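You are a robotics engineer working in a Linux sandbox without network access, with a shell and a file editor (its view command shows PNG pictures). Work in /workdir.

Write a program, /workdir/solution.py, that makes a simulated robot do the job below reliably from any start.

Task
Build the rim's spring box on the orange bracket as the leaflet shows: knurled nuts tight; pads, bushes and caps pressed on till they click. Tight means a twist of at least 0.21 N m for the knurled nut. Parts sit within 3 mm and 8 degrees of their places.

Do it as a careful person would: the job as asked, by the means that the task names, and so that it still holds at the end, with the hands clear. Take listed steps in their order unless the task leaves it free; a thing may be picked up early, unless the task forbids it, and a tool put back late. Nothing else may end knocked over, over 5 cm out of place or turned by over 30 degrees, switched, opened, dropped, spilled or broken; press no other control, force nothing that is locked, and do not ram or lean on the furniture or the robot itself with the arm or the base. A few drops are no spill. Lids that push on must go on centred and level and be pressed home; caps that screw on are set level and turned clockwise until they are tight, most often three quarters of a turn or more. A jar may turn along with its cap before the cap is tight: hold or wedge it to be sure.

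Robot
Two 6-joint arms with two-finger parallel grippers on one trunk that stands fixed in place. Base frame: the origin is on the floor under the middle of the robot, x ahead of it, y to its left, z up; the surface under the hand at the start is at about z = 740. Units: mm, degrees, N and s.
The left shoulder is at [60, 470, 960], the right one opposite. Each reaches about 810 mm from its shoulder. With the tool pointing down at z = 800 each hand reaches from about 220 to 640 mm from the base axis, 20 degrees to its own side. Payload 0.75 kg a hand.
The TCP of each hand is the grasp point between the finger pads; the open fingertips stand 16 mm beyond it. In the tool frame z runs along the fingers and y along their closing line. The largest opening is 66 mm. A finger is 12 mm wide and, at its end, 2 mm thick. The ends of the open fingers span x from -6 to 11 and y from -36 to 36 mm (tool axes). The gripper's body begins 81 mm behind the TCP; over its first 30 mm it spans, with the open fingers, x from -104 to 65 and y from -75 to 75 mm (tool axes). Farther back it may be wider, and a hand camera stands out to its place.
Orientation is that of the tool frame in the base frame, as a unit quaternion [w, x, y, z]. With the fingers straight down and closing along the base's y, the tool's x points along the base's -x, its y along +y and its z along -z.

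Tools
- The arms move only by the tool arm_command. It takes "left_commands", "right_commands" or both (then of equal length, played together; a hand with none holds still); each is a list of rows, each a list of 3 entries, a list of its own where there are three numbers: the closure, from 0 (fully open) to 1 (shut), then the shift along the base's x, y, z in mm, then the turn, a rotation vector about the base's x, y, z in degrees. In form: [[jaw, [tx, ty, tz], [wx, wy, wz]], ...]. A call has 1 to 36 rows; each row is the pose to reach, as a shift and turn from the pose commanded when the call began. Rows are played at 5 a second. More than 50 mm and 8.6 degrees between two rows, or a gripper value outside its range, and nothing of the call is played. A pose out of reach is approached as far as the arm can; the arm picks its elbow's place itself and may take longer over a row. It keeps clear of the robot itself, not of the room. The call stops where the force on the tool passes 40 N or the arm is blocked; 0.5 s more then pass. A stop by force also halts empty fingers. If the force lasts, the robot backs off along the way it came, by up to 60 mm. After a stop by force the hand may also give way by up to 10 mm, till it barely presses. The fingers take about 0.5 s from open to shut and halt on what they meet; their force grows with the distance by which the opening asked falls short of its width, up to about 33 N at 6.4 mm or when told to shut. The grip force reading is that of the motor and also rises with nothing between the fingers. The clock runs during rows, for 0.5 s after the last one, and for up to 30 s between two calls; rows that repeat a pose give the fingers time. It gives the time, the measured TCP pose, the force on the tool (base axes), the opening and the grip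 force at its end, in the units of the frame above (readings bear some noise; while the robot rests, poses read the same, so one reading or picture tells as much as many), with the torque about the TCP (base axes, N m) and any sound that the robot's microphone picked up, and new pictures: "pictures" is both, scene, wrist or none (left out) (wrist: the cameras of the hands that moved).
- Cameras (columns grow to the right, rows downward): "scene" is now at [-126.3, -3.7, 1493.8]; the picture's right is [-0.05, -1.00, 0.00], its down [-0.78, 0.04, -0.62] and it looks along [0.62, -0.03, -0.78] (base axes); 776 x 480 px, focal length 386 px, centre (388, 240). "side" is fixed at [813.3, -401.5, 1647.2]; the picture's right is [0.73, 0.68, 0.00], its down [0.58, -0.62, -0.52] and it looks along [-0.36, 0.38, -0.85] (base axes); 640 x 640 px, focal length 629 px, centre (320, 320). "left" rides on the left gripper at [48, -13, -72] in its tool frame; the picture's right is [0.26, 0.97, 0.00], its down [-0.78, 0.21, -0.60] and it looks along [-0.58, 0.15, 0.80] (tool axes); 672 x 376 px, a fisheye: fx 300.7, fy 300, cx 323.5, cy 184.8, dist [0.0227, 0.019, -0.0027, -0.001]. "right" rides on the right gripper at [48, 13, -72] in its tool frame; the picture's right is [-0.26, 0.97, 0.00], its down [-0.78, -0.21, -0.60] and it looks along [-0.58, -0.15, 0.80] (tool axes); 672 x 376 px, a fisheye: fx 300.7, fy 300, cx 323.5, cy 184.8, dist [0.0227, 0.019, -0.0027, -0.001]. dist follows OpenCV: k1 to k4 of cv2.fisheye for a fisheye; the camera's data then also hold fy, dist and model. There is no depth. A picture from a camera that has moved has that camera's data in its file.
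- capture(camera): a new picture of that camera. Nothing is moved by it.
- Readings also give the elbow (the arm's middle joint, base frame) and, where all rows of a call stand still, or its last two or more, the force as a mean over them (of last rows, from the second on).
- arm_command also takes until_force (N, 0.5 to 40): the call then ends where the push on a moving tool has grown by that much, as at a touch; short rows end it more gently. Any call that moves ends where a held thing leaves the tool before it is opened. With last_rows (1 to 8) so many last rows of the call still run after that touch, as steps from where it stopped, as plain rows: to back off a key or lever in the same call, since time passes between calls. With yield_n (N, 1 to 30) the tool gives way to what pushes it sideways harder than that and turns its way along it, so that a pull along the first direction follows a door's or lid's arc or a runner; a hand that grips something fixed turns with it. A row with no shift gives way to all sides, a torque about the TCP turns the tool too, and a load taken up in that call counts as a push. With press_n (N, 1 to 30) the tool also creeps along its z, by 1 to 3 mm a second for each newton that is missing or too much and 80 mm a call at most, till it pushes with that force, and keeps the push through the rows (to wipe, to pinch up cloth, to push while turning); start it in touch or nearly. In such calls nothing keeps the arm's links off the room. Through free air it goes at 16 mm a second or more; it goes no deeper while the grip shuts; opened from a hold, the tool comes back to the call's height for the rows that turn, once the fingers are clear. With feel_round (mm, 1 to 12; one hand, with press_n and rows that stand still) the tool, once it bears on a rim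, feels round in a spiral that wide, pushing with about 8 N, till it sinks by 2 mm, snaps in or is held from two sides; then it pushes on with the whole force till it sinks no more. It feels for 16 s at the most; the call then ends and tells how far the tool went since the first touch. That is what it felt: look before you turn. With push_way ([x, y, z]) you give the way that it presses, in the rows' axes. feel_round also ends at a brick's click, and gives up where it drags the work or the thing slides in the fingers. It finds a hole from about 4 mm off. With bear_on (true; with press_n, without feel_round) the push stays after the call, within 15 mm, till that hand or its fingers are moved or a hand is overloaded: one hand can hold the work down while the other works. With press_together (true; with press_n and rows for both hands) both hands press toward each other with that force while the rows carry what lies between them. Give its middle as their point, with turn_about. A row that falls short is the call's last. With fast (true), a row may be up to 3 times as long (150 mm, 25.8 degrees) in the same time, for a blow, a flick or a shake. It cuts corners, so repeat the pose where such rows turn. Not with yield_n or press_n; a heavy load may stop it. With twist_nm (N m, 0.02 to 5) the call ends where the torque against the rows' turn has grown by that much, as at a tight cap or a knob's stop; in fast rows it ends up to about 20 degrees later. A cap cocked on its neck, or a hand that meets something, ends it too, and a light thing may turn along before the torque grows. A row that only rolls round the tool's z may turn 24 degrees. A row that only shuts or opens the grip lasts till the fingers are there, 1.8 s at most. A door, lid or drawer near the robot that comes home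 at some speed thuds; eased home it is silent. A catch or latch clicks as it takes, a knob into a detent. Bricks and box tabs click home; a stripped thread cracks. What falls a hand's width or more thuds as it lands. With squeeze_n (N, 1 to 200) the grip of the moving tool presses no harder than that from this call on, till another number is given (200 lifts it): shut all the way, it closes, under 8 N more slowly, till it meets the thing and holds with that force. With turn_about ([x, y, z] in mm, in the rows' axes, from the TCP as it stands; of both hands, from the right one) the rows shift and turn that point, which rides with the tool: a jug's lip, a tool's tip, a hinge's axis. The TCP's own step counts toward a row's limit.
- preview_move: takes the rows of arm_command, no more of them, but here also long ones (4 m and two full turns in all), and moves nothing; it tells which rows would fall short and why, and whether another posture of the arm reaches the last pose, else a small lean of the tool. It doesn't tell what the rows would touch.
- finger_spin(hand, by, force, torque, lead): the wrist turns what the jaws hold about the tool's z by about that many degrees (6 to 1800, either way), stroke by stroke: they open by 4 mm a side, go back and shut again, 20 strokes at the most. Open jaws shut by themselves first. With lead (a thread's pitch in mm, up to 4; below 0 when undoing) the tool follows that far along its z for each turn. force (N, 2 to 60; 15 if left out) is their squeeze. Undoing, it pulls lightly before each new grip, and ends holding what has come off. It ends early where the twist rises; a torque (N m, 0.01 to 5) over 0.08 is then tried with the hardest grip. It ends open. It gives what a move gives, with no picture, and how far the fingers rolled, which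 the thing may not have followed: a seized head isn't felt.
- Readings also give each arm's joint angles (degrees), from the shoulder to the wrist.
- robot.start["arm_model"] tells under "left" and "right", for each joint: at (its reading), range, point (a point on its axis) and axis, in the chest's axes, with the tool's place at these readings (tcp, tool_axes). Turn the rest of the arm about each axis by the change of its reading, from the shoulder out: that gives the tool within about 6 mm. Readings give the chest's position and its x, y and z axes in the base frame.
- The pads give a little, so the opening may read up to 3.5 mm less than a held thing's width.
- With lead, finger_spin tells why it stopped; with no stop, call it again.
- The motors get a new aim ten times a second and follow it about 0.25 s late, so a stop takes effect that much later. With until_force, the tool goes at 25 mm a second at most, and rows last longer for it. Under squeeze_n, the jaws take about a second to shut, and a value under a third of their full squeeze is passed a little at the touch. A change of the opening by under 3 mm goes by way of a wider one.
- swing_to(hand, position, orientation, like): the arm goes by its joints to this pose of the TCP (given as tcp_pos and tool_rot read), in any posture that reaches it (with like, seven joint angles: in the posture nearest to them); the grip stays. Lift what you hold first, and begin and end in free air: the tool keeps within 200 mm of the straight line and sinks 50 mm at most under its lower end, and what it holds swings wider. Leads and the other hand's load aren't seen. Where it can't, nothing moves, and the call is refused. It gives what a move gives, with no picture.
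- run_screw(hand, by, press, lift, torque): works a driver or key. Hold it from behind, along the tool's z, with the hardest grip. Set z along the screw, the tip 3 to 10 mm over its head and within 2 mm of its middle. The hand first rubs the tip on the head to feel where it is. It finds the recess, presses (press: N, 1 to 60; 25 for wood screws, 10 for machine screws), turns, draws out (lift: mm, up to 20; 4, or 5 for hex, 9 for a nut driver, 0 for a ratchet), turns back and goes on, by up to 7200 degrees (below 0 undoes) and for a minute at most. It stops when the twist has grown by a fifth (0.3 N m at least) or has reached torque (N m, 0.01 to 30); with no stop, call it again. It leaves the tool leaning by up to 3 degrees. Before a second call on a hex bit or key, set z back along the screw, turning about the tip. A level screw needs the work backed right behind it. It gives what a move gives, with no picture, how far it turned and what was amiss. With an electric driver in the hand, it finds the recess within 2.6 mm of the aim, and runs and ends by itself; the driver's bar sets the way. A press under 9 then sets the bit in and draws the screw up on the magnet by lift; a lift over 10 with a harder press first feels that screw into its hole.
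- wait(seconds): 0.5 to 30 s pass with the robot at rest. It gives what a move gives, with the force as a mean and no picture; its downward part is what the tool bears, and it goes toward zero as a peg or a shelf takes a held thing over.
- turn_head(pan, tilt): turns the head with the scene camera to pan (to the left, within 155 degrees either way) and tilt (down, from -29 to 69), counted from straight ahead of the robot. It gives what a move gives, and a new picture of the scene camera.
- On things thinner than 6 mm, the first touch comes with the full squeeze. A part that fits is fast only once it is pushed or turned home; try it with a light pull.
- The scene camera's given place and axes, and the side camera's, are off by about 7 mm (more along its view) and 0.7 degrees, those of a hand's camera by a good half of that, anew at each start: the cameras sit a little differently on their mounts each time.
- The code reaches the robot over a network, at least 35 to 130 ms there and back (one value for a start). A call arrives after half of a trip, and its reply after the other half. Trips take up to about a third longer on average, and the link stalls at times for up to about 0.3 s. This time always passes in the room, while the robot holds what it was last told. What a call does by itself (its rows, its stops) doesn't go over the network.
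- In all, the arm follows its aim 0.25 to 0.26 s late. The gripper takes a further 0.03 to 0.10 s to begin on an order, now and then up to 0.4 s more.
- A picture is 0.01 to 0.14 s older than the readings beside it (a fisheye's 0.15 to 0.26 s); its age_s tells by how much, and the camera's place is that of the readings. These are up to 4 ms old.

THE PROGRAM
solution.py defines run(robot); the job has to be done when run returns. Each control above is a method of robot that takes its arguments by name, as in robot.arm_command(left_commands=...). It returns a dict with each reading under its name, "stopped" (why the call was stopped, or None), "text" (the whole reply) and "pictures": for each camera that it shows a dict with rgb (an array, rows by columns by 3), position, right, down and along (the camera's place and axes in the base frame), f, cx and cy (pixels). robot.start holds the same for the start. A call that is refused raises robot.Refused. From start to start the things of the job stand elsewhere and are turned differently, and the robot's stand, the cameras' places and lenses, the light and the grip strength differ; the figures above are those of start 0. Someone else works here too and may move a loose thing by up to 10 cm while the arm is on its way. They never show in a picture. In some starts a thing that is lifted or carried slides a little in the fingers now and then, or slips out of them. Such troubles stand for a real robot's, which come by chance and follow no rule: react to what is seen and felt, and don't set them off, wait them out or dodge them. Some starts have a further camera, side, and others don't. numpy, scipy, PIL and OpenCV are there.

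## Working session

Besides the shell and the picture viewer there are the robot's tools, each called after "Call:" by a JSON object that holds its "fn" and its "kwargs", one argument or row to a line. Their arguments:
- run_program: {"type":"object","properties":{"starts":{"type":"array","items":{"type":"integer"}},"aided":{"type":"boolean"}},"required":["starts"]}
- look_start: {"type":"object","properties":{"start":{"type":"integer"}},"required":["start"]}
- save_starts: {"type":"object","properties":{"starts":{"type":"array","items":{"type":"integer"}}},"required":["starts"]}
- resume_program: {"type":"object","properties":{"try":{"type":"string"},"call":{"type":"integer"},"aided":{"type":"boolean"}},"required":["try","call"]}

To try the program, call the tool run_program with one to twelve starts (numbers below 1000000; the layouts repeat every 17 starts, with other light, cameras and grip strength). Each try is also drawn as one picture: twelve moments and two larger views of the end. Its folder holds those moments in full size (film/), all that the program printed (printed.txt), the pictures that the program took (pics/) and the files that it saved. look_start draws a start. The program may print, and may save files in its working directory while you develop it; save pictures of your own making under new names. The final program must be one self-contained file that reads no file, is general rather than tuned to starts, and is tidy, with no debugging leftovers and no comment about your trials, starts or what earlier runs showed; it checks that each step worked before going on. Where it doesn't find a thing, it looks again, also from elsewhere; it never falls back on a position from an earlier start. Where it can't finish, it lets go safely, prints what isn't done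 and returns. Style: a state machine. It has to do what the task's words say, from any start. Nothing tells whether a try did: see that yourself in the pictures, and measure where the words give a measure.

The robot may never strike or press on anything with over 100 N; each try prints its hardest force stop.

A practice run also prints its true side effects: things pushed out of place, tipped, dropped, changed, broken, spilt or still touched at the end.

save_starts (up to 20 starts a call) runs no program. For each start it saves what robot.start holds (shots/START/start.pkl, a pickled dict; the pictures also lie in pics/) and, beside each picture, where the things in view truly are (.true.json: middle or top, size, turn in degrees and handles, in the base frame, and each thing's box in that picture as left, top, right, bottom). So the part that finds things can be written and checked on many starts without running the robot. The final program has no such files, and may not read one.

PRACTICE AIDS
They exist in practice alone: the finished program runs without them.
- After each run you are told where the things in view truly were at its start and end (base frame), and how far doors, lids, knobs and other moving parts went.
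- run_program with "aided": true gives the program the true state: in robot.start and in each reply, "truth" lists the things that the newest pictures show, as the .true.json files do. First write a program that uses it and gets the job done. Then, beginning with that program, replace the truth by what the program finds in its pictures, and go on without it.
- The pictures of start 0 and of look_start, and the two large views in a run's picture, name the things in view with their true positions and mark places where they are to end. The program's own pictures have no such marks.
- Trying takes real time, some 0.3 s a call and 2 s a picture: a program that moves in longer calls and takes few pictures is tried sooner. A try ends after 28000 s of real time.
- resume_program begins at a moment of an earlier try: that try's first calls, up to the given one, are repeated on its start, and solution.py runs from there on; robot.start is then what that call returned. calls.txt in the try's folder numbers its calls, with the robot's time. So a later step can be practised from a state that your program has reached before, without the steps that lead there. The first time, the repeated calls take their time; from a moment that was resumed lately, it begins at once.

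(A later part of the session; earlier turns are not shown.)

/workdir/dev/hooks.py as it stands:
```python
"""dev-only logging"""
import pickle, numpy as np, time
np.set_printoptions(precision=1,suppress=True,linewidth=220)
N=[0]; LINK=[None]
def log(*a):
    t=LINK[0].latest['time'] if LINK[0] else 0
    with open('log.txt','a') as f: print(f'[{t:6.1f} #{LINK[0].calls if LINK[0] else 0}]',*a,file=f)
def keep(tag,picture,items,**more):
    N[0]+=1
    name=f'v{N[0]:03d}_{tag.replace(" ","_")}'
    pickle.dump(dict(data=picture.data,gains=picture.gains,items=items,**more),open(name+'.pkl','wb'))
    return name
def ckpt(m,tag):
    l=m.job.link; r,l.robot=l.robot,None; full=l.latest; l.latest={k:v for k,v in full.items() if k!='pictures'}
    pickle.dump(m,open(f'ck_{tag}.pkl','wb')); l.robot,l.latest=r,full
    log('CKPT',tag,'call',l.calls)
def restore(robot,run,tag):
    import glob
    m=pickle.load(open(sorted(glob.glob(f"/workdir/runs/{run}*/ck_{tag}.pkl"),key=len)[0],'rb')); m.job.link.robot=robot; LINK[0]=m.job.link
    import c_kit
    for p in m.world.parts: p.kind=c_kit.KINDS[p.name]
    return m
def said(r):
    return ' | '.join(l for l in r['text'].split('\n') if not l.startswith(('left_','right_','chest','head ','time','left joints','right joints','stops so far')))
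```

```bash
cd /workdir; cat src/a_geometry.py src/c_kit.py
```

```text
import re
from enum import Enum

import cv2
import numpy as np
from scipy.linalg import block_diag
from scipy.spatial import ConvexHull
from scipy.spatial.transform import Rotation
import sys; sys.path.insert(0, '/workdir/dev')  #dev
from hooks import log, keep, LINK, ckpt, restore, said  #dev

# ----------------------------------------------------------------------------
# Frames (4 x 4 matrices, mm and degrees)
# ----------------------------------------------------------------------------

UP = np.array([0.0, 0.0, 1.0])


def rot(x=0.0, y=0.0, z=0.0):
    """Rotation matrix of a rotation vector."""
    return Rotation.from_rotvec([x, y, z], degrees=True).as_matrix()


def rotvec(R):
    return Rotation.from_matrix(R).as_rotvec(degrees=True)


def frame(p=(0, 0, 0), R=None):
    T = np.eye(4)
    T[:3, 3] = p
    if R is not None:
        T[:3, :3] = R
    return T


def inv(T):
    return frame(-T[:3, :3].T @ T[:3, 3], T[:3, :3].T)


def carry(T, points):
    """Points given in frame T, expressed in its parent."""
    return np.asarray(points, float) @ T[:3, :3].T + T[:3, 3]


def shifted(T, d):
    """T moved along its parent's axes."""
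    return frame(T[:3, 3] + d, T[:3, :3])


def twist(v):
    """Frame of a shift v[:3] and a turn v[3:]."""
    return frame(v[:3], rot(*v[3:]))


def untwist(T):
    return np.r_[T[:3, 3], rotvec(T[:3, :3])]


def offset_of(goal, T):
    """The shift and turn, in the parent's axes, that take T to goal."""
    return np.r_[goal[:3, 3] - T[:3, 3], rotvec(goal[:3, :3] @ T[:3, :3].T)]


def between(a, b, share):
    step = offset_of(b, a) * share
    return frame(a[:3, 3] + step[:3], rot(*step[3:]) @ a[:3, :3])


def heading(T):
    return np.degrees(np.arctan2(T[1, 0], T[0, 0]))


def wrap(angle):
    return (angle + 180.0) % 360.0 - 180.0


def unit(v):
    v = np.asarray(v, float)
    return v / np.maximum(np.linalg.norm(v, axis=-1, keepdims=True), 1e-9)


def length(v):
    return float(np.linalg.norm(v))


# ----------------------------------------------------------------------------
# Solids. outline() gives rows of: point, tangent, outward direction, is-silhouette
# ----------------------------------------------------------------------------

def outline_rows(points, tangent, outward, silhouette):
    n = len(points)
    return np.c_[points, np.broadcast_to(tangent, (n, 3)), np.broadcast_to(outward, (n, 3)),
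                 np.broadcast_to(silhouette, n)]


def spaced(size, step):
    """Fractions that divide a length evenly, its ends left out."""
    n = max(1, int(size / step))
    return (np.arange(n) + 0.5) / n


class Hull:
    """Convex solid round some points."""

    def __init__(self, paint, points):
        self.paint = paint
        self.pose = np.eye(4)
        self.corners = points = np.asarray(points, float)
        hull = ConvexHull(points)
        self.planes = np.unique(hull.equations.round(6), axis=0)
        self.edges = []
        for i, others in enumerate(hull.neighbors):
            for j in others[others > i]:
                n1, n2 = hull.equations[i, :3], hull.equations[j, :3]
                if n1 @ n2 < 0.999:
                    a, b = points[np.intersect1d(hull.simplices[i], hull.simplices[j])]
                    self.edges.append((a, b, n1, n2))

    def entry(self, eye, rays):
        slope = rays @ self.planes[:, :3].T
        slope[np.abs(slope) < 1e-9] = 1e-9
        t = -(self.planes[:, :3] @ eye + self.planes[:, 3]) / slope
        near = np.where(slope < 0, t, -np.inf).max(1)
        far = np.where(slope > 0, t, np.inf).min(1)
        return np.where((near < far) & (near > 0), near, np.inf)

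    def distance(self, points):
        return (points @ self.planes[:, :3].T + self.planes[:, 3]).max(-1)

    def outline(self, eye, step):
        rows = [np.zeros((0, 10))]
        for a, b, n1, n2 in self.edges:
            front1, front2 = n1 @ (eye - a) > 0, n2 @ (eye - a) > 0
            if front1 or front2:
                points = a + np.outer(spaced(length(b - a), step), b - a)
                rows.append(outline_rows(points, unit(b - a), unit(n1 + n2), front1 != front2))
        return np.vstack(rows)


class Round:
    """Cylinder along the z of its pose, from z0 to z1; one can look into its top within mouth."""

    def __init__(self, paint, radius, z0, z1, pose=None, mouth=0.0, bevel=0.0):
        self.paint, self.radius, self.z0, self.z1 = paint, radius, z0, z1
        self.mouth, self.bevel = mouth, bevel
        self.pose = np.eye(4) if pose is None else pose
        self.corners = np.vstack([self.rim(radius) * radius + z * UP for z in (z0, z1)])

    def entry(self, eye, rays):
        a = np.maximum((rays[:, :2] ** 2).sum(1), 1e-12)
        b = rays[:, :2] @ eye[:2]
        square = b * b - a * (eye[:2] @ eye[:2] - self.radius ** 2)
        root = np.sqrt(np.maximum(square, 0))
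        slope = np.where(np.abs(rays[:, 2]) < 1e-9, 1e-9, rays[:, 2])
        t0, t1 = (self.z0 - eye[2]) / slope, (self.z1 - eye[2]) / slope
        near = np.maximum((-b - root) / a, np.minimum(t0, t1))
        far = np.minimum((-b + root) / a, np.maximum(t0, t1))
        beside_mouth = np.linalg.norm(eye[:2] + near[:, None] * rays[:, :2], axis=1) >= self.mouth
        return np.where((square > 0) & (near < far) & (near > 0) & beside_mouth, near, np.inf)

    def distance(self, points):
        return np.maximum(np.linalg.norm(points[..., :2], axis=-1) - self.radius,
                          np.maximum(self.z0 - points[..., 2], points[..., 2] - self.z1))

    def rim(self, step):
        angle = 2 * np.pi * spaced(max(2 * np.pi * self.radius, 16 * step), step)
        return np.c_[np.cos(angle), np.sin(angle), 0 * angle]

    def outline(self, eye, step):
        radial = self.rim(step)
        side_seen = radial @ eye > self.radius
        rows = []
        for z, way in ((self.z0, -1), (self.z1, 1)):
            face_seen = way * (eye[2] - z) > 0
            corner = unit(radial + way * UP)
            grazing = unit(abs(eye[2] - z) * radial + np.outer(np.abs(radial @ eye - self.radius), way * UP))
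            normal = np.where((side_seen != face_seen)[:, None], grazing, corner)
            points = radial * self.radius + z * UP + self.bevel * (normal - np.sqrt(2) * corner)
            ring = outline_rows(points, np.cross(UP, radial), corner, side_seen != face_seen)
            rows.append(ring[side_seen | face_seen])
        distance = length(eye[:2])
        if distance > self.radius:
            heights = self.z0 + (self.z1 - self.z0) * spaced(self.z1 - self.z0, step)
            for way in (-1, 1):
                angle = np.arctan2(eye[1], eye[0]) + way * np.arccos(self.radius / distance)
                out = np.array([np.cos(angle), np.sin(angle), 0])
                rows.append(outline_rows(out * self.radius + np.outer(heights, UP), UP, out, True))
        return np.vstack(rows)


class Hole(Round):
    """Mouth of a hole in a face that looks along the z of its pose."""

    def __init__(self, paint, radius, z, pose=None):
        super().__init__(paint, radius, z, z, pose)

    def entry(self, eye, rays):
        return np.full(len(rays), np.inf)

    def distance(self, points):
        return np.full(points.shape[:-1], np.inf)

    def outline(self, eye, step):
        radial = self.rim(step)
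        rows = outline_rows(radial * self.radius + self.z0 * UP, np.cross(UP, radial), -radial,
                            radial @ eye > self.radius)
        return rows if eye[2] > self.z0 else rows[:0]


def box(paint, xs, ys, zs):
    return Hull(paint, [(x, y, z) for x in xs for y in ys for z in zs])


def placed(solids, T):
    """Copies of solids, moved by T."""
    copies = []
    for solid in solids:
        twin = object.__new__(type(solid))
        twin.__dict__.update(solid.__dict__, pose=T @ solid.pose)
        copies.append(twin)
    return copies


def first_hit(solids, eye, rays):
    """Distance to the first solid along each ray, and that solid's index."""
    depth = []
    for solid in solids:
        back = inv(solid.pose)
        depth.append(solid.entry(carry(back, eye), rays @ back[:3, :3].T))
    return np.min(depth, 0), np.argmin(depth, 0)


def corners_of(solids):
    return np.vstack([carry(solid.pose, solid.corners) for solid in solids])


def clearance(solids, points):
    """Least distance from the solids to each set of points (the last but one axis)."""
    return np.min([s.distance(carry(inv(s.pose), points)).min(-1) for s in solids], 0)
from b_vision import *  #dev

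# ----------------------------------------------------------------------------
# The robot's shape
# ----------------------------------------------------------------------------

TABLE_Z = 740.0
SHOULDERS = {'left': np.array([60.0, 470.0, 960.0]), 'right': np.array([60.0, -470.0, 960.0])}
HAND_LENGTH = 199.7
FULL_OPENING = 66.0
TIP = np.array([4.3, 0.0, 16.0])
TIP_ON_AXIS = np.array([0.0, 0.0, 16.0])
ROOM = [box('table', (170, 1200), (-900, 900), (TABLE_Z - 50, TABLE_Z)),
        box('table', (-200, 192), (-700, 700), (TABLE_Z, TABLE_Z + 84))]


def finger_corners(gap):
    """Corners of each finger's wedge and of its root, in the tool's frame."""
    wedge = ([(x, out, 16) for x in (-0.7, 9.3) for out in (0, 1.7)]
             + [(x, out, -32) for x in (-18, 18.8) for out in (0, 18)])
    root = [(x, out, z) for x in (-20, 20) for out, z in ((0, -32), (26, -32), (38, -44), (38, -70), (0, -70))]
    return [np.array([(x, side * (gap / 2 + 0.1 + 0.1 * (16 - z) + out), z) for x, out, z in piece])
            for piece in (wedge, root) for side in (1, -1)]


def fingers(gap):
    """The two wedges, then the two roots."""
    return [Hull('finger', corners) for corners in finger_corners(gap)]


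def gripper_points(side, gap):
    """Points all over the gripper, to check what it would touch."""
    def lattice(*spans):
        axes = [np.linspace(a, b, 2 + int((b - a) / 9)) for a, b in spans]
        return np.stack(np.meshgrid(*axes), -1).reshape(-1, 3)

    lens = -14 if side == 'left' else 14
    points = [lattice((-30, 30), (-75, 75), (-81, -81)), lattice((-104, -30), (-23, 23), (-81, -81)),
              lattice((38, 66), (lens - 13, lens + 13), (-80, -67))]
    for corners in finger_corners(gap):
        first, second = np.triu_indices(len(corners), 1)
        points += [corners] + [corners[first] * t + corners[second] * (1 - t) for t in (0.25, 0.5, 0.75)]
    return np.vstack(points)


def pointing(roll, lean=0.0):
    """Tool axes: fingers down, leaning the way that the camera looks, then turned about the vertical."""
    return rot(z=roll) @ rot(y=180 - lean)


def tool_at(place, R, point=TIP):
    """The tool's pose that has one of its points, by default the middle of the fingertips, at a place."""
    return frame(np.asarray(place, float) - R @ point, R)


def stretch(side, T):
    """Distance from the shoulder to the wrist."""
    return length(T[:3, 3] - HAND_LENGTH * T[:3, 2] - SHOULDERS[side])


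def outward(side, point):
    """Heading from the shoulder to a point."""
    away = np.asarray(point)[:2] - SHOULDERS[side][:2]
    return np.degrees(np.arctan2(away[1], away[0]))


# ----------------------------------------------------------------------------
# The kit's shapes. Each thing's frame has x away from the robot, y to the left and z up,
# with its origin under its middle; the rocker shares the bracket's x and y.
# ----------------------------------------------------------------------------

STUD_TOP = 108.0
STUDS = [(22.0, 28.0), (22.0, -28.0)]
PEGS = [(58.0, 30.0), (58.0, -30.0)]
CORNER_HOLES = [(45.0, 74.0), (45.0, -74.0)]
HINGE = np.array([-50.0, 0.0, 31.6])
ROCKER_SEAT = 20.0
FIN = np.array([-14.7, 0.0, 12.0])
TO_LEFT, TO_RIGHT = rot(x=-90), rot(x=90)


def bracket_solids():
    solids = [box('orange', (-78, 78), (-92, 92), (0, 4)), box('orange', (-53.2, -47.2), (-50, 50), (4, 20))]
    for side, way in ((1, TO_LEFT), (-1, TO_RIGHT)):
        solids += [box('orange', (-70, -30.2), (50 * side, 54 * side), (4, 47.2)),
                   Hole('orange', 5.7, 54, frame(HINGE, way)), Hole('orange', 5.7, -50, frame(HINGE, way))]
    solids += [Hole('orange', 7.1, 4, frame((x, y, 0))) for x, y in CORNER_HOLES]
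    solids += [Round('steel', 4.8, 6, STUD_TOP - 0.8, frame((x, y, 0))) for x, y in STUDS]
    return solids + [Round('steel', 3.4, 4, 11.6, frame((x, y, 0))) for x, y in PEGS]


def rocker_solids():
    axis = HINGE - ROCKER_SEAT * UP
    return ([box('orange', (-59.5, 70), (-48, 48), (0, 4)), box('orange', (-16.7, -12.7), (-30, 30), (4, 28)),
             Round('orange', 9, -48, 48, frame(axis, TO_LEFT))]
            + [Hole('orange', 6, 48, frame(axis, way)) for way in (TO_LEFT, TO_RIGHT)]
            + [Hole('orange', 5.8, 4, frame((x, y, 0))) for x, y in STUDS])


SITE_SHAPES = {
    'bracket': bracket_solids(),
    'rocker': [],
    'table': [],
    'right tray': [box('wood', (-76.7, 76.7), (-104, 104), (0, 12)), box('wood', (-5, 4), (2, 99), (12, 20))],
    'left tray': [box('wood', (-51.7, 51.7), (-104, 104), (0, 12))],
    'rack': [box('wood', (-20, 20), (-86, 146), (0, 12)), box('wood', (-12, 12), (113, 127), (12, 24.5))]
            + [box('wood', (-13, 13), (y - 4, y + 4), (12, 27)) for y in (-29.5, 40.3)],
}


class Kind:
    """A sort of part: its shape, its places on a tray, and the ways to hold it.

    Round parts lie along their own z. A hold is the tool's pose in the part's frame, and comes
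    with a cost; width is what the fingers close on.
    """

    def __init__(self, solids, width, holds, tray, slots, is_round=True):
        self.solids, self.width, self.holds = solids, width, holds
        self.tray, self.slots = tray, slots
        self.turns = range(-180, 180, 6) if is_round else (0,)


def from_above(height, point=TIP):
    """Holds of a standing part, with the fingertips so high over its lower end."""
    return [(tool_at((0, 0, height), pointing(0, lean), point), 0.1 * lean) for lean in range(0, 41, 5)]


def upright(x, ys, z=12.0):
    return [frame((x, y, z)) for y in ys]


FIN_HOLDS = [(tool_at(FIN, rot(y=-cant) @ pointing(-90), TIP_ON_AXIS), 1.8 * cant)
             for cant in range(0, 31, 2)]
PIN_SHANK_HOLDS = [(tool_at((6, 0, 60), rot(y=90 - lean)), 0.1 * lean) for lean in (0, 10, 20)]
PIN_HEAD_HOLDS = [(tool_at((5, 0, 3.5), rot(y=90 - 32)), 0)]
CAP_END_HOLDS = [(tool_at((0, -1, 8.5), rot(x=90 + askew)), 0.6 * abs(askew)) for askew in (0, 6, -6, 12, -12, 18, -18, 24, -24)]
CAP_SIDE_HOLDS = [(tool_at((-4, 0, 11), rot(y=-90 - 28)), 0)]

KINDS = {
    'bush': Kind([Round('white', 6.8, 0, 4), Round('white', 12, 4, 14, bevel=1.0), Hole('white', 4.8, 14)],
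                 24, from_above(8), 'left tray', upright(-26, (-75, -25))),
    'pad': Kind([Round('black', 11, 0, 16, bevel=2.5)],
                22, from_above(8), 'left tray', upright(-26, (25, 75))),
    'rocker': Kind(rocker_solids(), 4, FIN_HOLDS, 'rocker', [frame()], is_round=False),
    'pin': Kind([Round('steel', 9, 0, 10.5, bevel=0.8), Round('steel', 5, 10.5, 135.5, bevel=1.2)],
                10, PIN_SHANK_HOLDS, 'rack', [frame((0, -68, 30), TO_LEFT)]),
    'pin cap': Kind([Round('blue', 9, 0, 17, bevel=1.0), Hole('blue', 5.4, 0, frame(R=rot(x=180)))],
                    17.5, CAP_END_HOLDS, 'rack', [frame((0, 111.5, 30), TO_LEFT)]),
    'cup': Kind([Round('black', 16, 0, 9.7, mouth=14), Hole('black', 14.2, 9.7), Hole('black', 6, 2.5)],
                32, from_above(3), 'left tray', upright(26, (-25, 25))),
    'spring': Kind([Round('black', 12.4, 0, 41.5)],
                   25, from_above(20), 'right tray', upright(53.3, (75, 25))),
    'keeper': Kind([Round('brass', 8, 0, 5), Round('brass', 13.5, 5, 13, bevel=2.0), Hole('brass', 5.3, 13)],
                   28, from_above(5), 'right tray', upright(53.3, (-25, -75))),
    'washer': Kind([Round('steel', 11.8, 0, 2), Hole('steel', 5.3, 2)],
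                   24, from_above(-2), 'right tray', upright(-0.5, (75, 25), 20.0)),
    'nut': Kind([Round('steel', 13.8, 0, 12, bevel=0.6), Hole('steel', 5.2, 12)],
                28, from_above(2.5, TIP_ON_AXIS)[:1], 'right tray', upright(-0.5, (-25, -75))),
    'thread cap': Kind([Round('red', 8, 0, 15, bevel=2.0)],
                       16, from_above(5), 'right tray', upright(-52.3, (25, -25))),
}
```

```bash
cd /workdir; cat src/b_vision.py src/e_world.py
```

```text
from a_geometry import *  #dev

# ----------------------------------------------------------------------------
# Pictures
# ----------------------------------------------------------------------------

def ramp(value, low, high):
    return np.clip((value - low) / (high - low), 0, 1)


def grey_gains(rgb):
    """Channel gains that make the picture's prevailing grey neutral."""
    pixels = rgb[::3, ::3].reshape(-1, 3).astype(float)
    pixels = pixels[(pixels.mean(1) > 70) & (pixels.max(1) < 245)]
    tint = pixels / pixels.mean(1, keepdims=True)
    middle = np.median(tint, 0)
    for width in (0.15, 0.08):
        middle = np.median(tint[np.abs(tint - middle).max(1) < width], 0)
    return 1 / middle


class Picture:
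    """A picture with its lens and the camera's pose as the robot tells it."""

    def __init__(self, data, gains):
        self.data = data
        self.gains = gains  #dev
        self.rgb = cv2.GaussianBlur(data['rgb'].astype(np.float32), (0, 0), 0.7) * np.float32(gains)
        self.rgb *= np.clip(120 / max(np.percentile(self.rgb[::4, ::4].mean(2), 75), 1), 0.65, 1.4)
        self.height, self.width = self.rgb.shape[:2]
        axes = Rotation.from_matrix(np.c_[data['right'], data['down'], data['along']])
        self.told = frame(data['position'], axes.as_matrix())
        self.fisheye = data.get('model') == 'fisheye'
        self.focal = np.array([data['f'], data.get('fy', data['f'])])
        self.centre = np.array([data['cx'], data['cy']]) - 0.5
        self.maps = {}

    def project(self, points):
        """Pixels of points in the camera's frame."""
        points = np.asarray(points, float)
        if not self.fisheye:
            return points[..., :2] / np.maximum(points[..., 2:], 1e-3) * self.focal + self.centre
        aside = np.maximum(np.linalg.norm(points[..., :2], axis=-1, keepdims=True), 1e-9)
        angle = np.minimum(np.arctan2(aside, points[..., 2:]), 1.5)
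        bent = angle * np.polyval(np.r_[self.data['dist'][::-1], 1], angle ** 2)
        return points[..., :2] * (bent / aside) * self.focal + self.centre

    def shows(self, pixels, margin=3):
        inside = ((pixels > margin) & (pixels < np.array([self.width, self.height]) - 1 - margin)).all(-1)
        if self.fisheye:
            inside &= np.linalg.norm(pixels - self.centre, axis=-1) < 1.08 * self.focal[0]
        return inside

    def likeness(self, paint):
        """How much each pixel looks like a paint, from 0 to 1."""
        if paint not in self.maps:
            r, g, b = np.moveaxis(self.rgb, -1, 0)
            total = r + g + b + 20
            self.maps[paint] = np.float32(PAINTS[paint]((r - g) / total, (g - b) / total, total / 3))
        return self.maps[paint]


# Each paint as a function of warmth (red over green), yellowness (green over blue) and brightness.
PAINTS = {
    'orange': lambda w, y, v: ramp(w, 0.13, 0.25) * ramp(y, 0.0, 0.05),
    'red': lambda w, y, v: ramp(w, 0.18, 0.32) * ramp(y, 0.09, 0.04),
    'blue': lambda w, y, v: ramp(y, -0.05, -0.13),
    'wood': lambda w, y, v: ramp(y, 0.04, 0.10) * ramp(w, 0.22, 0.16) * ramp(w, 0.0, 0.04),
    'brass': lambda w, y, v: ramp(y - w, 0.07, 0.14),
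    'steel': lambda w, y, v: ramp(w + y, 0.14, 0.03) * ramp(v, 40, 70) * ramp(y, -0.14, -0.07),
    'white': lambda w, y, v: ramp(np.abs(w) + np.abs(y), 0.14, 0.05) * (0.7 * ramp(v, 35, 65) + 0.3 * ramp(v, 90, 170)),
    'black': lambda w, y, v: ramp(v, 90, 60) * ramp(np.abs(w) + np.abs(y), 0.22, 0.12),
    'finger': lambda w, y, v: ramp(v, 100, 55),
}
# These take on the colours round them, so their edges count whatever the colour.
SHINY = ('steel', 'brass', 'white')


def sample(image, pixels):
    pixels = np.float32(pixels)
    return cv2.remap(image, pixels[..., 0], pixels[..., 1], cv2.INTER_LINEAR,
                     borderMode=cv2.BORDER_REPLICATE)


# ----------------------------------------------------------------------------
# Fitting a model's edges to a picture
# ----------------------------------------------------------------------------

class Edges:
    """The edge points of a model that a camera should see, with what hides them taken out."""

    def __init__(self, picture, solids, pose, hiders=(), step=2.0):
        eye = inv(pose)[:3, 3]
        rows, paints, holes = [], [], []
        for solid in solids:
            part = solid.outline(carry(inv(solid.pose), eye), step)
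            R = solid.pose[:3, :3]
            rows.append(np.c_[carry(solid.pose, part[:, :3]), part[:, 3:6] @ R.T, part[:, 6:9] @ R.T, part[:, 9]])
            paints += [solid.paint] * len(part)
            holes += [isinstance(solid, Hole) and solid.paint in SHINY] * len(part)
        rows, paints = np.vstack(rows), np.array(paints)
        everything = list(solids) + placed(hiders, inv(pose))
        sight = rows[:, :3] - eye
        distance = np.linalg.norm(sight, axis=1)
        across = unit(np.cross(rows[:, 3:6], sight))
        across *= np.sign((across * rows[:, 6:9]).sum(1) + 1e-9)[:, None]
        shown = first_hit(everything, eye, unit(sight))[0] > distance - 1.4
        shown &= picture.shows(picture.project(carry(pose, rows[:, :3])))
        depth, index = first_hit(everything, eye, unit(unit(sight) + 0.008 * across))
        behind = np.where(np.isfinite(depth), np.array([s.paint for s in everything])[index], '')
        shown &= (behind != 'finger') | ~np.isin(paints, ('black', 'finger'))
        self.points, self.tangents, self.across = rows[shown, :3], rows[shown, 3:6], across[shown]
        self.paints, self.holes = paints[shown], np.array(holes)[shown]
        self.bold = (behind != paints)[shown] & (rows[shown, 9] > 0)

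    def in_picture(self, picture, pose):
        """Pixel of each point, and the outward normal there."""
        pixels = picture.project(carry(pose, self.points))
        along = unit(picture.project(carry(pose, self.points + 0.1 * self.tangents)) - pixels)
        normals = np.c_[-along[:, 1], along[:, 0]]
        outward = picture.project(carry(pose, self.points + 0.1 * self.across)) - pixels
        return pixels, normals * np.sign((normals * outward).sum(1) + 1e-12)[:, None]

    def paint_along(self, picture, pixels):
        values = np.zeros(pixels.shape[:-1], np.float32)
        for paint in set(self.paints):
            mine = self.paints == paint
            values[mine] = sample(picture.likeness(paint), pixels[mine])
        return values

    def match(self, picture, pose, reach):
        """Look across each point for the picture's edge: its pixel, the normal and a weight."""
        pixels, normals = self.in_picture(picture, pose)
        offsets = np.arange(-reach - 2, reach + 3)
        line = pixels[:, None] + offsets[:, None] * normals[:, None]
        aside = np.c_[normals[:, 1], -normals[:, 0]][:, None]
        colour = sum(sample(picture.rgb, line + k * aside) for k in (-1, 0, 1)) / 3
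        paint = self.paint_along(picture, line)
        slope = np.linalg.norm(colour[:, 2:] - colour[:, :-2], axis=2)
        before, here, after = slope[:, :-2], slope[:, 1:-1], slope[:, 2:]
        inner, outer = paint[:, :-4], paint[:, 4:]
        vague = np.isin(self.paints, SHINY)[:, None] * (0.15 if reach <= 6 else 0.05)
        fitting = np.where(self.bold[:, None], np.maximum(inner - outer, 0) + 0.12 * inner + vague,
                           (0.4 * np.minimum(inner, outer) + vague) * (reach <= 4 + 2 * self.holes)[:, None])
        score = fitting * here / (here + 25) * ((here >= before) & (here > after) & (here > 5))
        score *= picture.shows(line[:, 2:-2], 1)
        best = np.argmax(score * np.exp(-0.5 * (offsets[2:-2] / reach) ** 2), 1)
        pick = np.arange(len(best)), best
        bend = np.minimum(before[pick] - 2 * here[pick] + after[pick], -1e-3)
        found = offsets[2:-2][best] + np.clip(0.5 * (before[pick] - after[pick]) / bend, -0.5, 0.5)
        return pixels + found[:, None] * normals, normals, score[pick] * (1 + 3 * self.holes)


class Fit:
    """Pose of a model in the camera's frame, refined from a guess on the picture's edges.

    slack is the guess's uncertainty along and about the model's own axes. share tells how
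    much of the outline was found again, and spread how uncertain the result still is.
    """

    def __init__(self, picture, solids, guess, slack, hiders=(), reaches=(12, 7, 4, 3), step=2.0, start=None):
        self.pose, self.share, self.count = guess if start is None else start, 0.0, 0
        slack = np.maximum(np.asarray(slack, float), 1e-3)
        self.spread = slack
        state = untwist(inv(guess) @ self.pose)
        for reach in reaches:
            edges = Edges(picture, solids, self.pose, hiders, step)
            if edges.bold.sum() < 8:
                self.share = 0.0
                return
            targets, normals, weights = edges.match(picture, self.pose, reach)

            def misses(v):
                return ((picture.project(carry(guess @ twist(v), edges.points)) - targets) * normals).sum(1)

            for width in (reach, reach / 2, reach / 3, reach / 4):
                miss = misses(state)
                slopes = np.transpose([(misses(state + 0.01 * e) - miss) / 0.01 for e in np.eye(6)])
                trust = 0.5 * weights / (1 + (miss / max(width, 0.7)) ** 2) ** 2
                normal = slopes.T @ (trust[:, None] * slopes) + np.diag(slack ** -2)
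                state -= np.linalg.solve(normal, slopes.T @ (trust * miss) + state / slack ** 2)
            self.pose = guess @ twist(state)
        agreed = (np.abs(misses(state)) < 1.5) & (weights > 0.04)
        self.count = int((agreed & edges.bold).sum())
        self.share = self.count / edges.bold.sum()
        self.spread = np.sqrt(np.diag(np.linalg.inv(normal)))


def best_guess(picture, solids, guess, moves, hiders=(), step=4.0, gap=3.0):
    """Of some moves of a model (in its own frame), the one whose outline best parts paint from ground."""
    edges = Edges(picture, solids, guess, hiders, step)
    if edges.bold.sum() < 8:
        return guess, 0.0
    _, normals = edges.in_picture(picture, guess)
    poses = guess @ np.asarray(moves)
    points = np.einsum('mij,nj->nmi', poses[:, :3, :3], edges.points) + poses[:, :3, 3]
    pixels = picture.project(points)
    contrast = sum(edges.paint_along(picture, pixels - k * gap * normals[:, None])
                   - edges.paint_along(picture, pixels + k * gap * normals[:, None]) for k in (1, 2)) / 2
    step = np.linalg.norm(sample(picture.rgb, pixels - gap * normals[:, None])
                          - sample(picture.rgb, pixels + gap * normals[:, None]), axis=-1)
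    contrast += 0.6 * np.isin(edges.paints, SHINY)[:, None] * step / (step + 25)
    scores = (contrast * picture.shows(pixels))[edges.bold].mean(0)
    return poses[np.argmax(scores)], float(scores.max())
from d_arm import *  #dev

# ----------------------------------------------------------------------------
# Where things are
# ----------------------------------------------------------------------------

class Part:
    """A small part: the site that it lies on or is fitted to, and its pose there."""

    def __init__(self, name, site, pose):
        self.name, self.kind, self.site, self.pose = name, KINDS[name], site, pose
        self.fitted = False


def top_view(picture, paint, height, cell):
    """Likeness to a paint on a level grid over the table, and the grid's x and y."""
    xs, ys = np.arange(190, 860, cell), np.arange(-540, 541, cell)
    grid = np.stack(np.meshgrid(xs, ys, [TABLE_Z + height], indexing='ij'), -1)[:, :, 0]
    pixels = picture.project(carry(inv(picture.told), grid))
    return sample(picture.likeness(paint), pixels) * np.float32(picture.shows(pixels)), grid


def find_slab(picture, slab, taken):
    """Best place for a site's base plate in the head's picture, away from the plates already taken."""
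    cell, border = 4, 14
    corners = np.array([end for edge in slab.edges for end in edge[:2]])
    low, high = corners.min(0), corners.max(0)
    view, grid = top_view(picture, slab.paint, high[2], cell)
    for other in taken:
        flat = carry(inv(other.pose), grid) * [1, 1, 0] + UP
        view[other.distance(flat) < 8] = 0
    span = np.arange(-42, 43) * cell
    patch = np.stack(np.meshgrid(span, span, [1.0], indexing='ij'), -1)[:, :, 0]
    best = (-np.inf, None)
    for angle in range(-60, 61, 3):
        local = patch @ rot(z=angle)
        outside = np.maximum(low - local, local - high)[..., :2].max(-1)
        inner, ring = outside < 0, (outside > 2) & (outside < border)
        score = cv2.filter2D(view, -1, np.float32(inner / inner.sum() - ring / ring.sum()),
                             borderType=cv2.BORDER_CONSTANT)
        peak = np.unravel_index(np.argmax(score), score.shape)
        if score[peak] > best[0]:
            best = (score[peak], frame((*grid[peak][:2], TABLE_Z), rot(z=angle)))
    return best


class World:
    """The sites (bracket, rocker, trays, rack) as the head sees them, and the parts on them."""

    def __init__(self, link):
        self.link = link
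        self.gains = grey_gains(link.latest['pictures']['scene']['rgb'])
        self.places = {'table': frame(TABLE_Z * UP)}
        self.parts = [Part(name, kind.tray, slot) for name, kind in KINDS.items() for slot in kind.slots]

    def solids(self, site, without=None):
        solids = list(SITE_SHAPES[site])
        for part in self.parts:
            if part.site == site and part is not without:
                solids += placed(part.kind.solids, part.pose)
        return solids

    def around(self, site, without=None):
        """Everything that stands on the table, in one site's frame."""
        back = inv(self.places[site])
        return [solid for name, place in self.places.items()
                for solid in placed(self.solids(name, without), back @ place)] + placed(ROOM, back)

    def head_picture(self, pan=0.0, tilt=48.0):
        self.link.call('turn_head', pan=pan, tilt=tilt)
        return Picture(self.link.call('capture', camera='scene')['pictures']['scene'], self.gains)

    def survey(self, picture):
        """Find the sites in a picture of the head's; gives those that are missing."""
        taken, missing = [], []
        for site in SITE_SHAPES:
            shape = self.solids(site)
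            if not shape or site == 'table':
                continue
            score, place = find_slab(picture, shape[0], taken)
            if score < 0.3:
                missing.append(site)
                continue
            fit = Fit(picture, shape, inv(picture.told) @ place, (6, 6, 0, 0, 0, 4),
                      reaches=(4, 3, 2), step=4.0)
            self.places[site] = picture.told @ fit.pose
            taken += placed(shape[:1], self.places[site])
            log('survey', site, self.places[site][:2, 3], round(heading(self.places[site]), 1), round(score, 2), round(fit.share, 2))  #dev
        keep('survey', picture, [(self.solids(s), inv(picture.told) @ p) for s, p in self.places.items() if self.solids(s)])  #dev
        return missing

    def bearing(self, hand, site):
        if site not in hand.bearings:
            hand.bearings[site] = Bearing(shifted(self.places[site], hand.offset), hand.skew)
        return hand.bearings[site]

    def sight(self, hand, site, picture, doubt=3.0):
        """Fit a site to a hand's picture and learn from it; gives the site's pose in the camera's frame.

        doubt is how far (mm) the site may be from where the hand expects it.
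        """
        bearing, read = self.bearing(hand, site), hand.pose
        solids = self.solids(site)
        hiders = hand.in_view()
        expected = hand.mount @ inv(bearing.local(read))
        if site == 'table':
            return expected
        for doubt in sorted({doubt, max(doubt, 8.0), max(doubt, 30.0)}):
            steps = np.linspace(-doubt, doubt, 2 * int(np.ceil(doubt / 2.5)) + 1)
            turns = (0,) if doubt < 10 else (-9, -6, -3, 0, 3, 6, 9)
            moves = [frame((x, y, 0), rot(z=a)) for a in turns for x in steps for y in steps]
            start = expected if doubt < 5 else best_guess(picture, solids, expected, moves, hiders, step=6.0)[0]
            fit = Fit(picture, solids, expected, doubt * np.array([0.5, 0.5, 0.3, 0.1, 0.1, 0.2]), hiders,
                      reaches=(8, 5, 3, 3) if doubt < 10 else (16, 12, 8, 5, 3, 3), start=start)
            if fit.share > (0.65 if doubt < 5 else 0.5) and fit.count > min(5 * doubt, 50):
                break
        else:
            log('sight failed', site, fit.share, fit.count, keep('lost ' + site, picture, [(solids, fit.pose, hiders)], expected=expected))  #dev
            return None
        log('  sight', site, untwist(inv(expected) @ fit.pose), 'share', round(fit.share, 2), fit.count, 'spread', fit.spread.round(2).tolist(), keep(site, picture, [(solids, fit.pose, hiders)], read=read, mount=hand.mount, gap=hand.gap))  #dev
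        fresh = not bearing.known
        bearing.learn(read, inv(fit.pose) @ hand.mount)
        hand.skew = bearing.skew
        hand.offset = np.where([fresh, fresh, True], (bearing.place - self.places[site])[:3, 3], hand.offset)
        hand.bearings.pop('table', None)
        return fit.pose


def grid(*halves, steps=(1.5, 1.5, 1.5, 3.0, 3.0, 3.0)):
    """Moves that cover so much to each side along and about x, y and z."""
    spans = [np.linspace(-half, half, 2 * int(np.ceil(half / step)) + 1) for half, step in zip(halves, steps)]
    return [twist(v) for v in np.stack(np.meshgrid(*spans), -1).reshape(-1, 6)]


def find_part(picture, part, pivot, guess, hiders, doubt, slack):
    """Fit a part to a picture; gives its pose in the camera's frame, and the fit.

    pivot is a frame on the part; doubt (how far to search) and slack go by its axes.
    """
    solids = placed(part.kind.solids, inv(pivot))
    step = 1.0 if len(solids) < 5 else 2.0
    start, _ = best_guess(picture, solids, guess @ pivot, grid(*doubt), hiders, step=1.5 * step, gap=2.5)
    fit = Fit(picture, solids, guess @ pivot, slack, hiders, reaches=(6, 4, 3, 3), step=step, start=start)
    log('  part', part.name, untwist(inv(guess @ pivot) @ fit.pose), 'share', round(fit.share, 2), fit.count, keep(part.name, picture, [(solids, fit.pose, hiders)], guess=guess, pivot=pivot))  #dev
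    return fit.pose @ inv(pivot), fit
```

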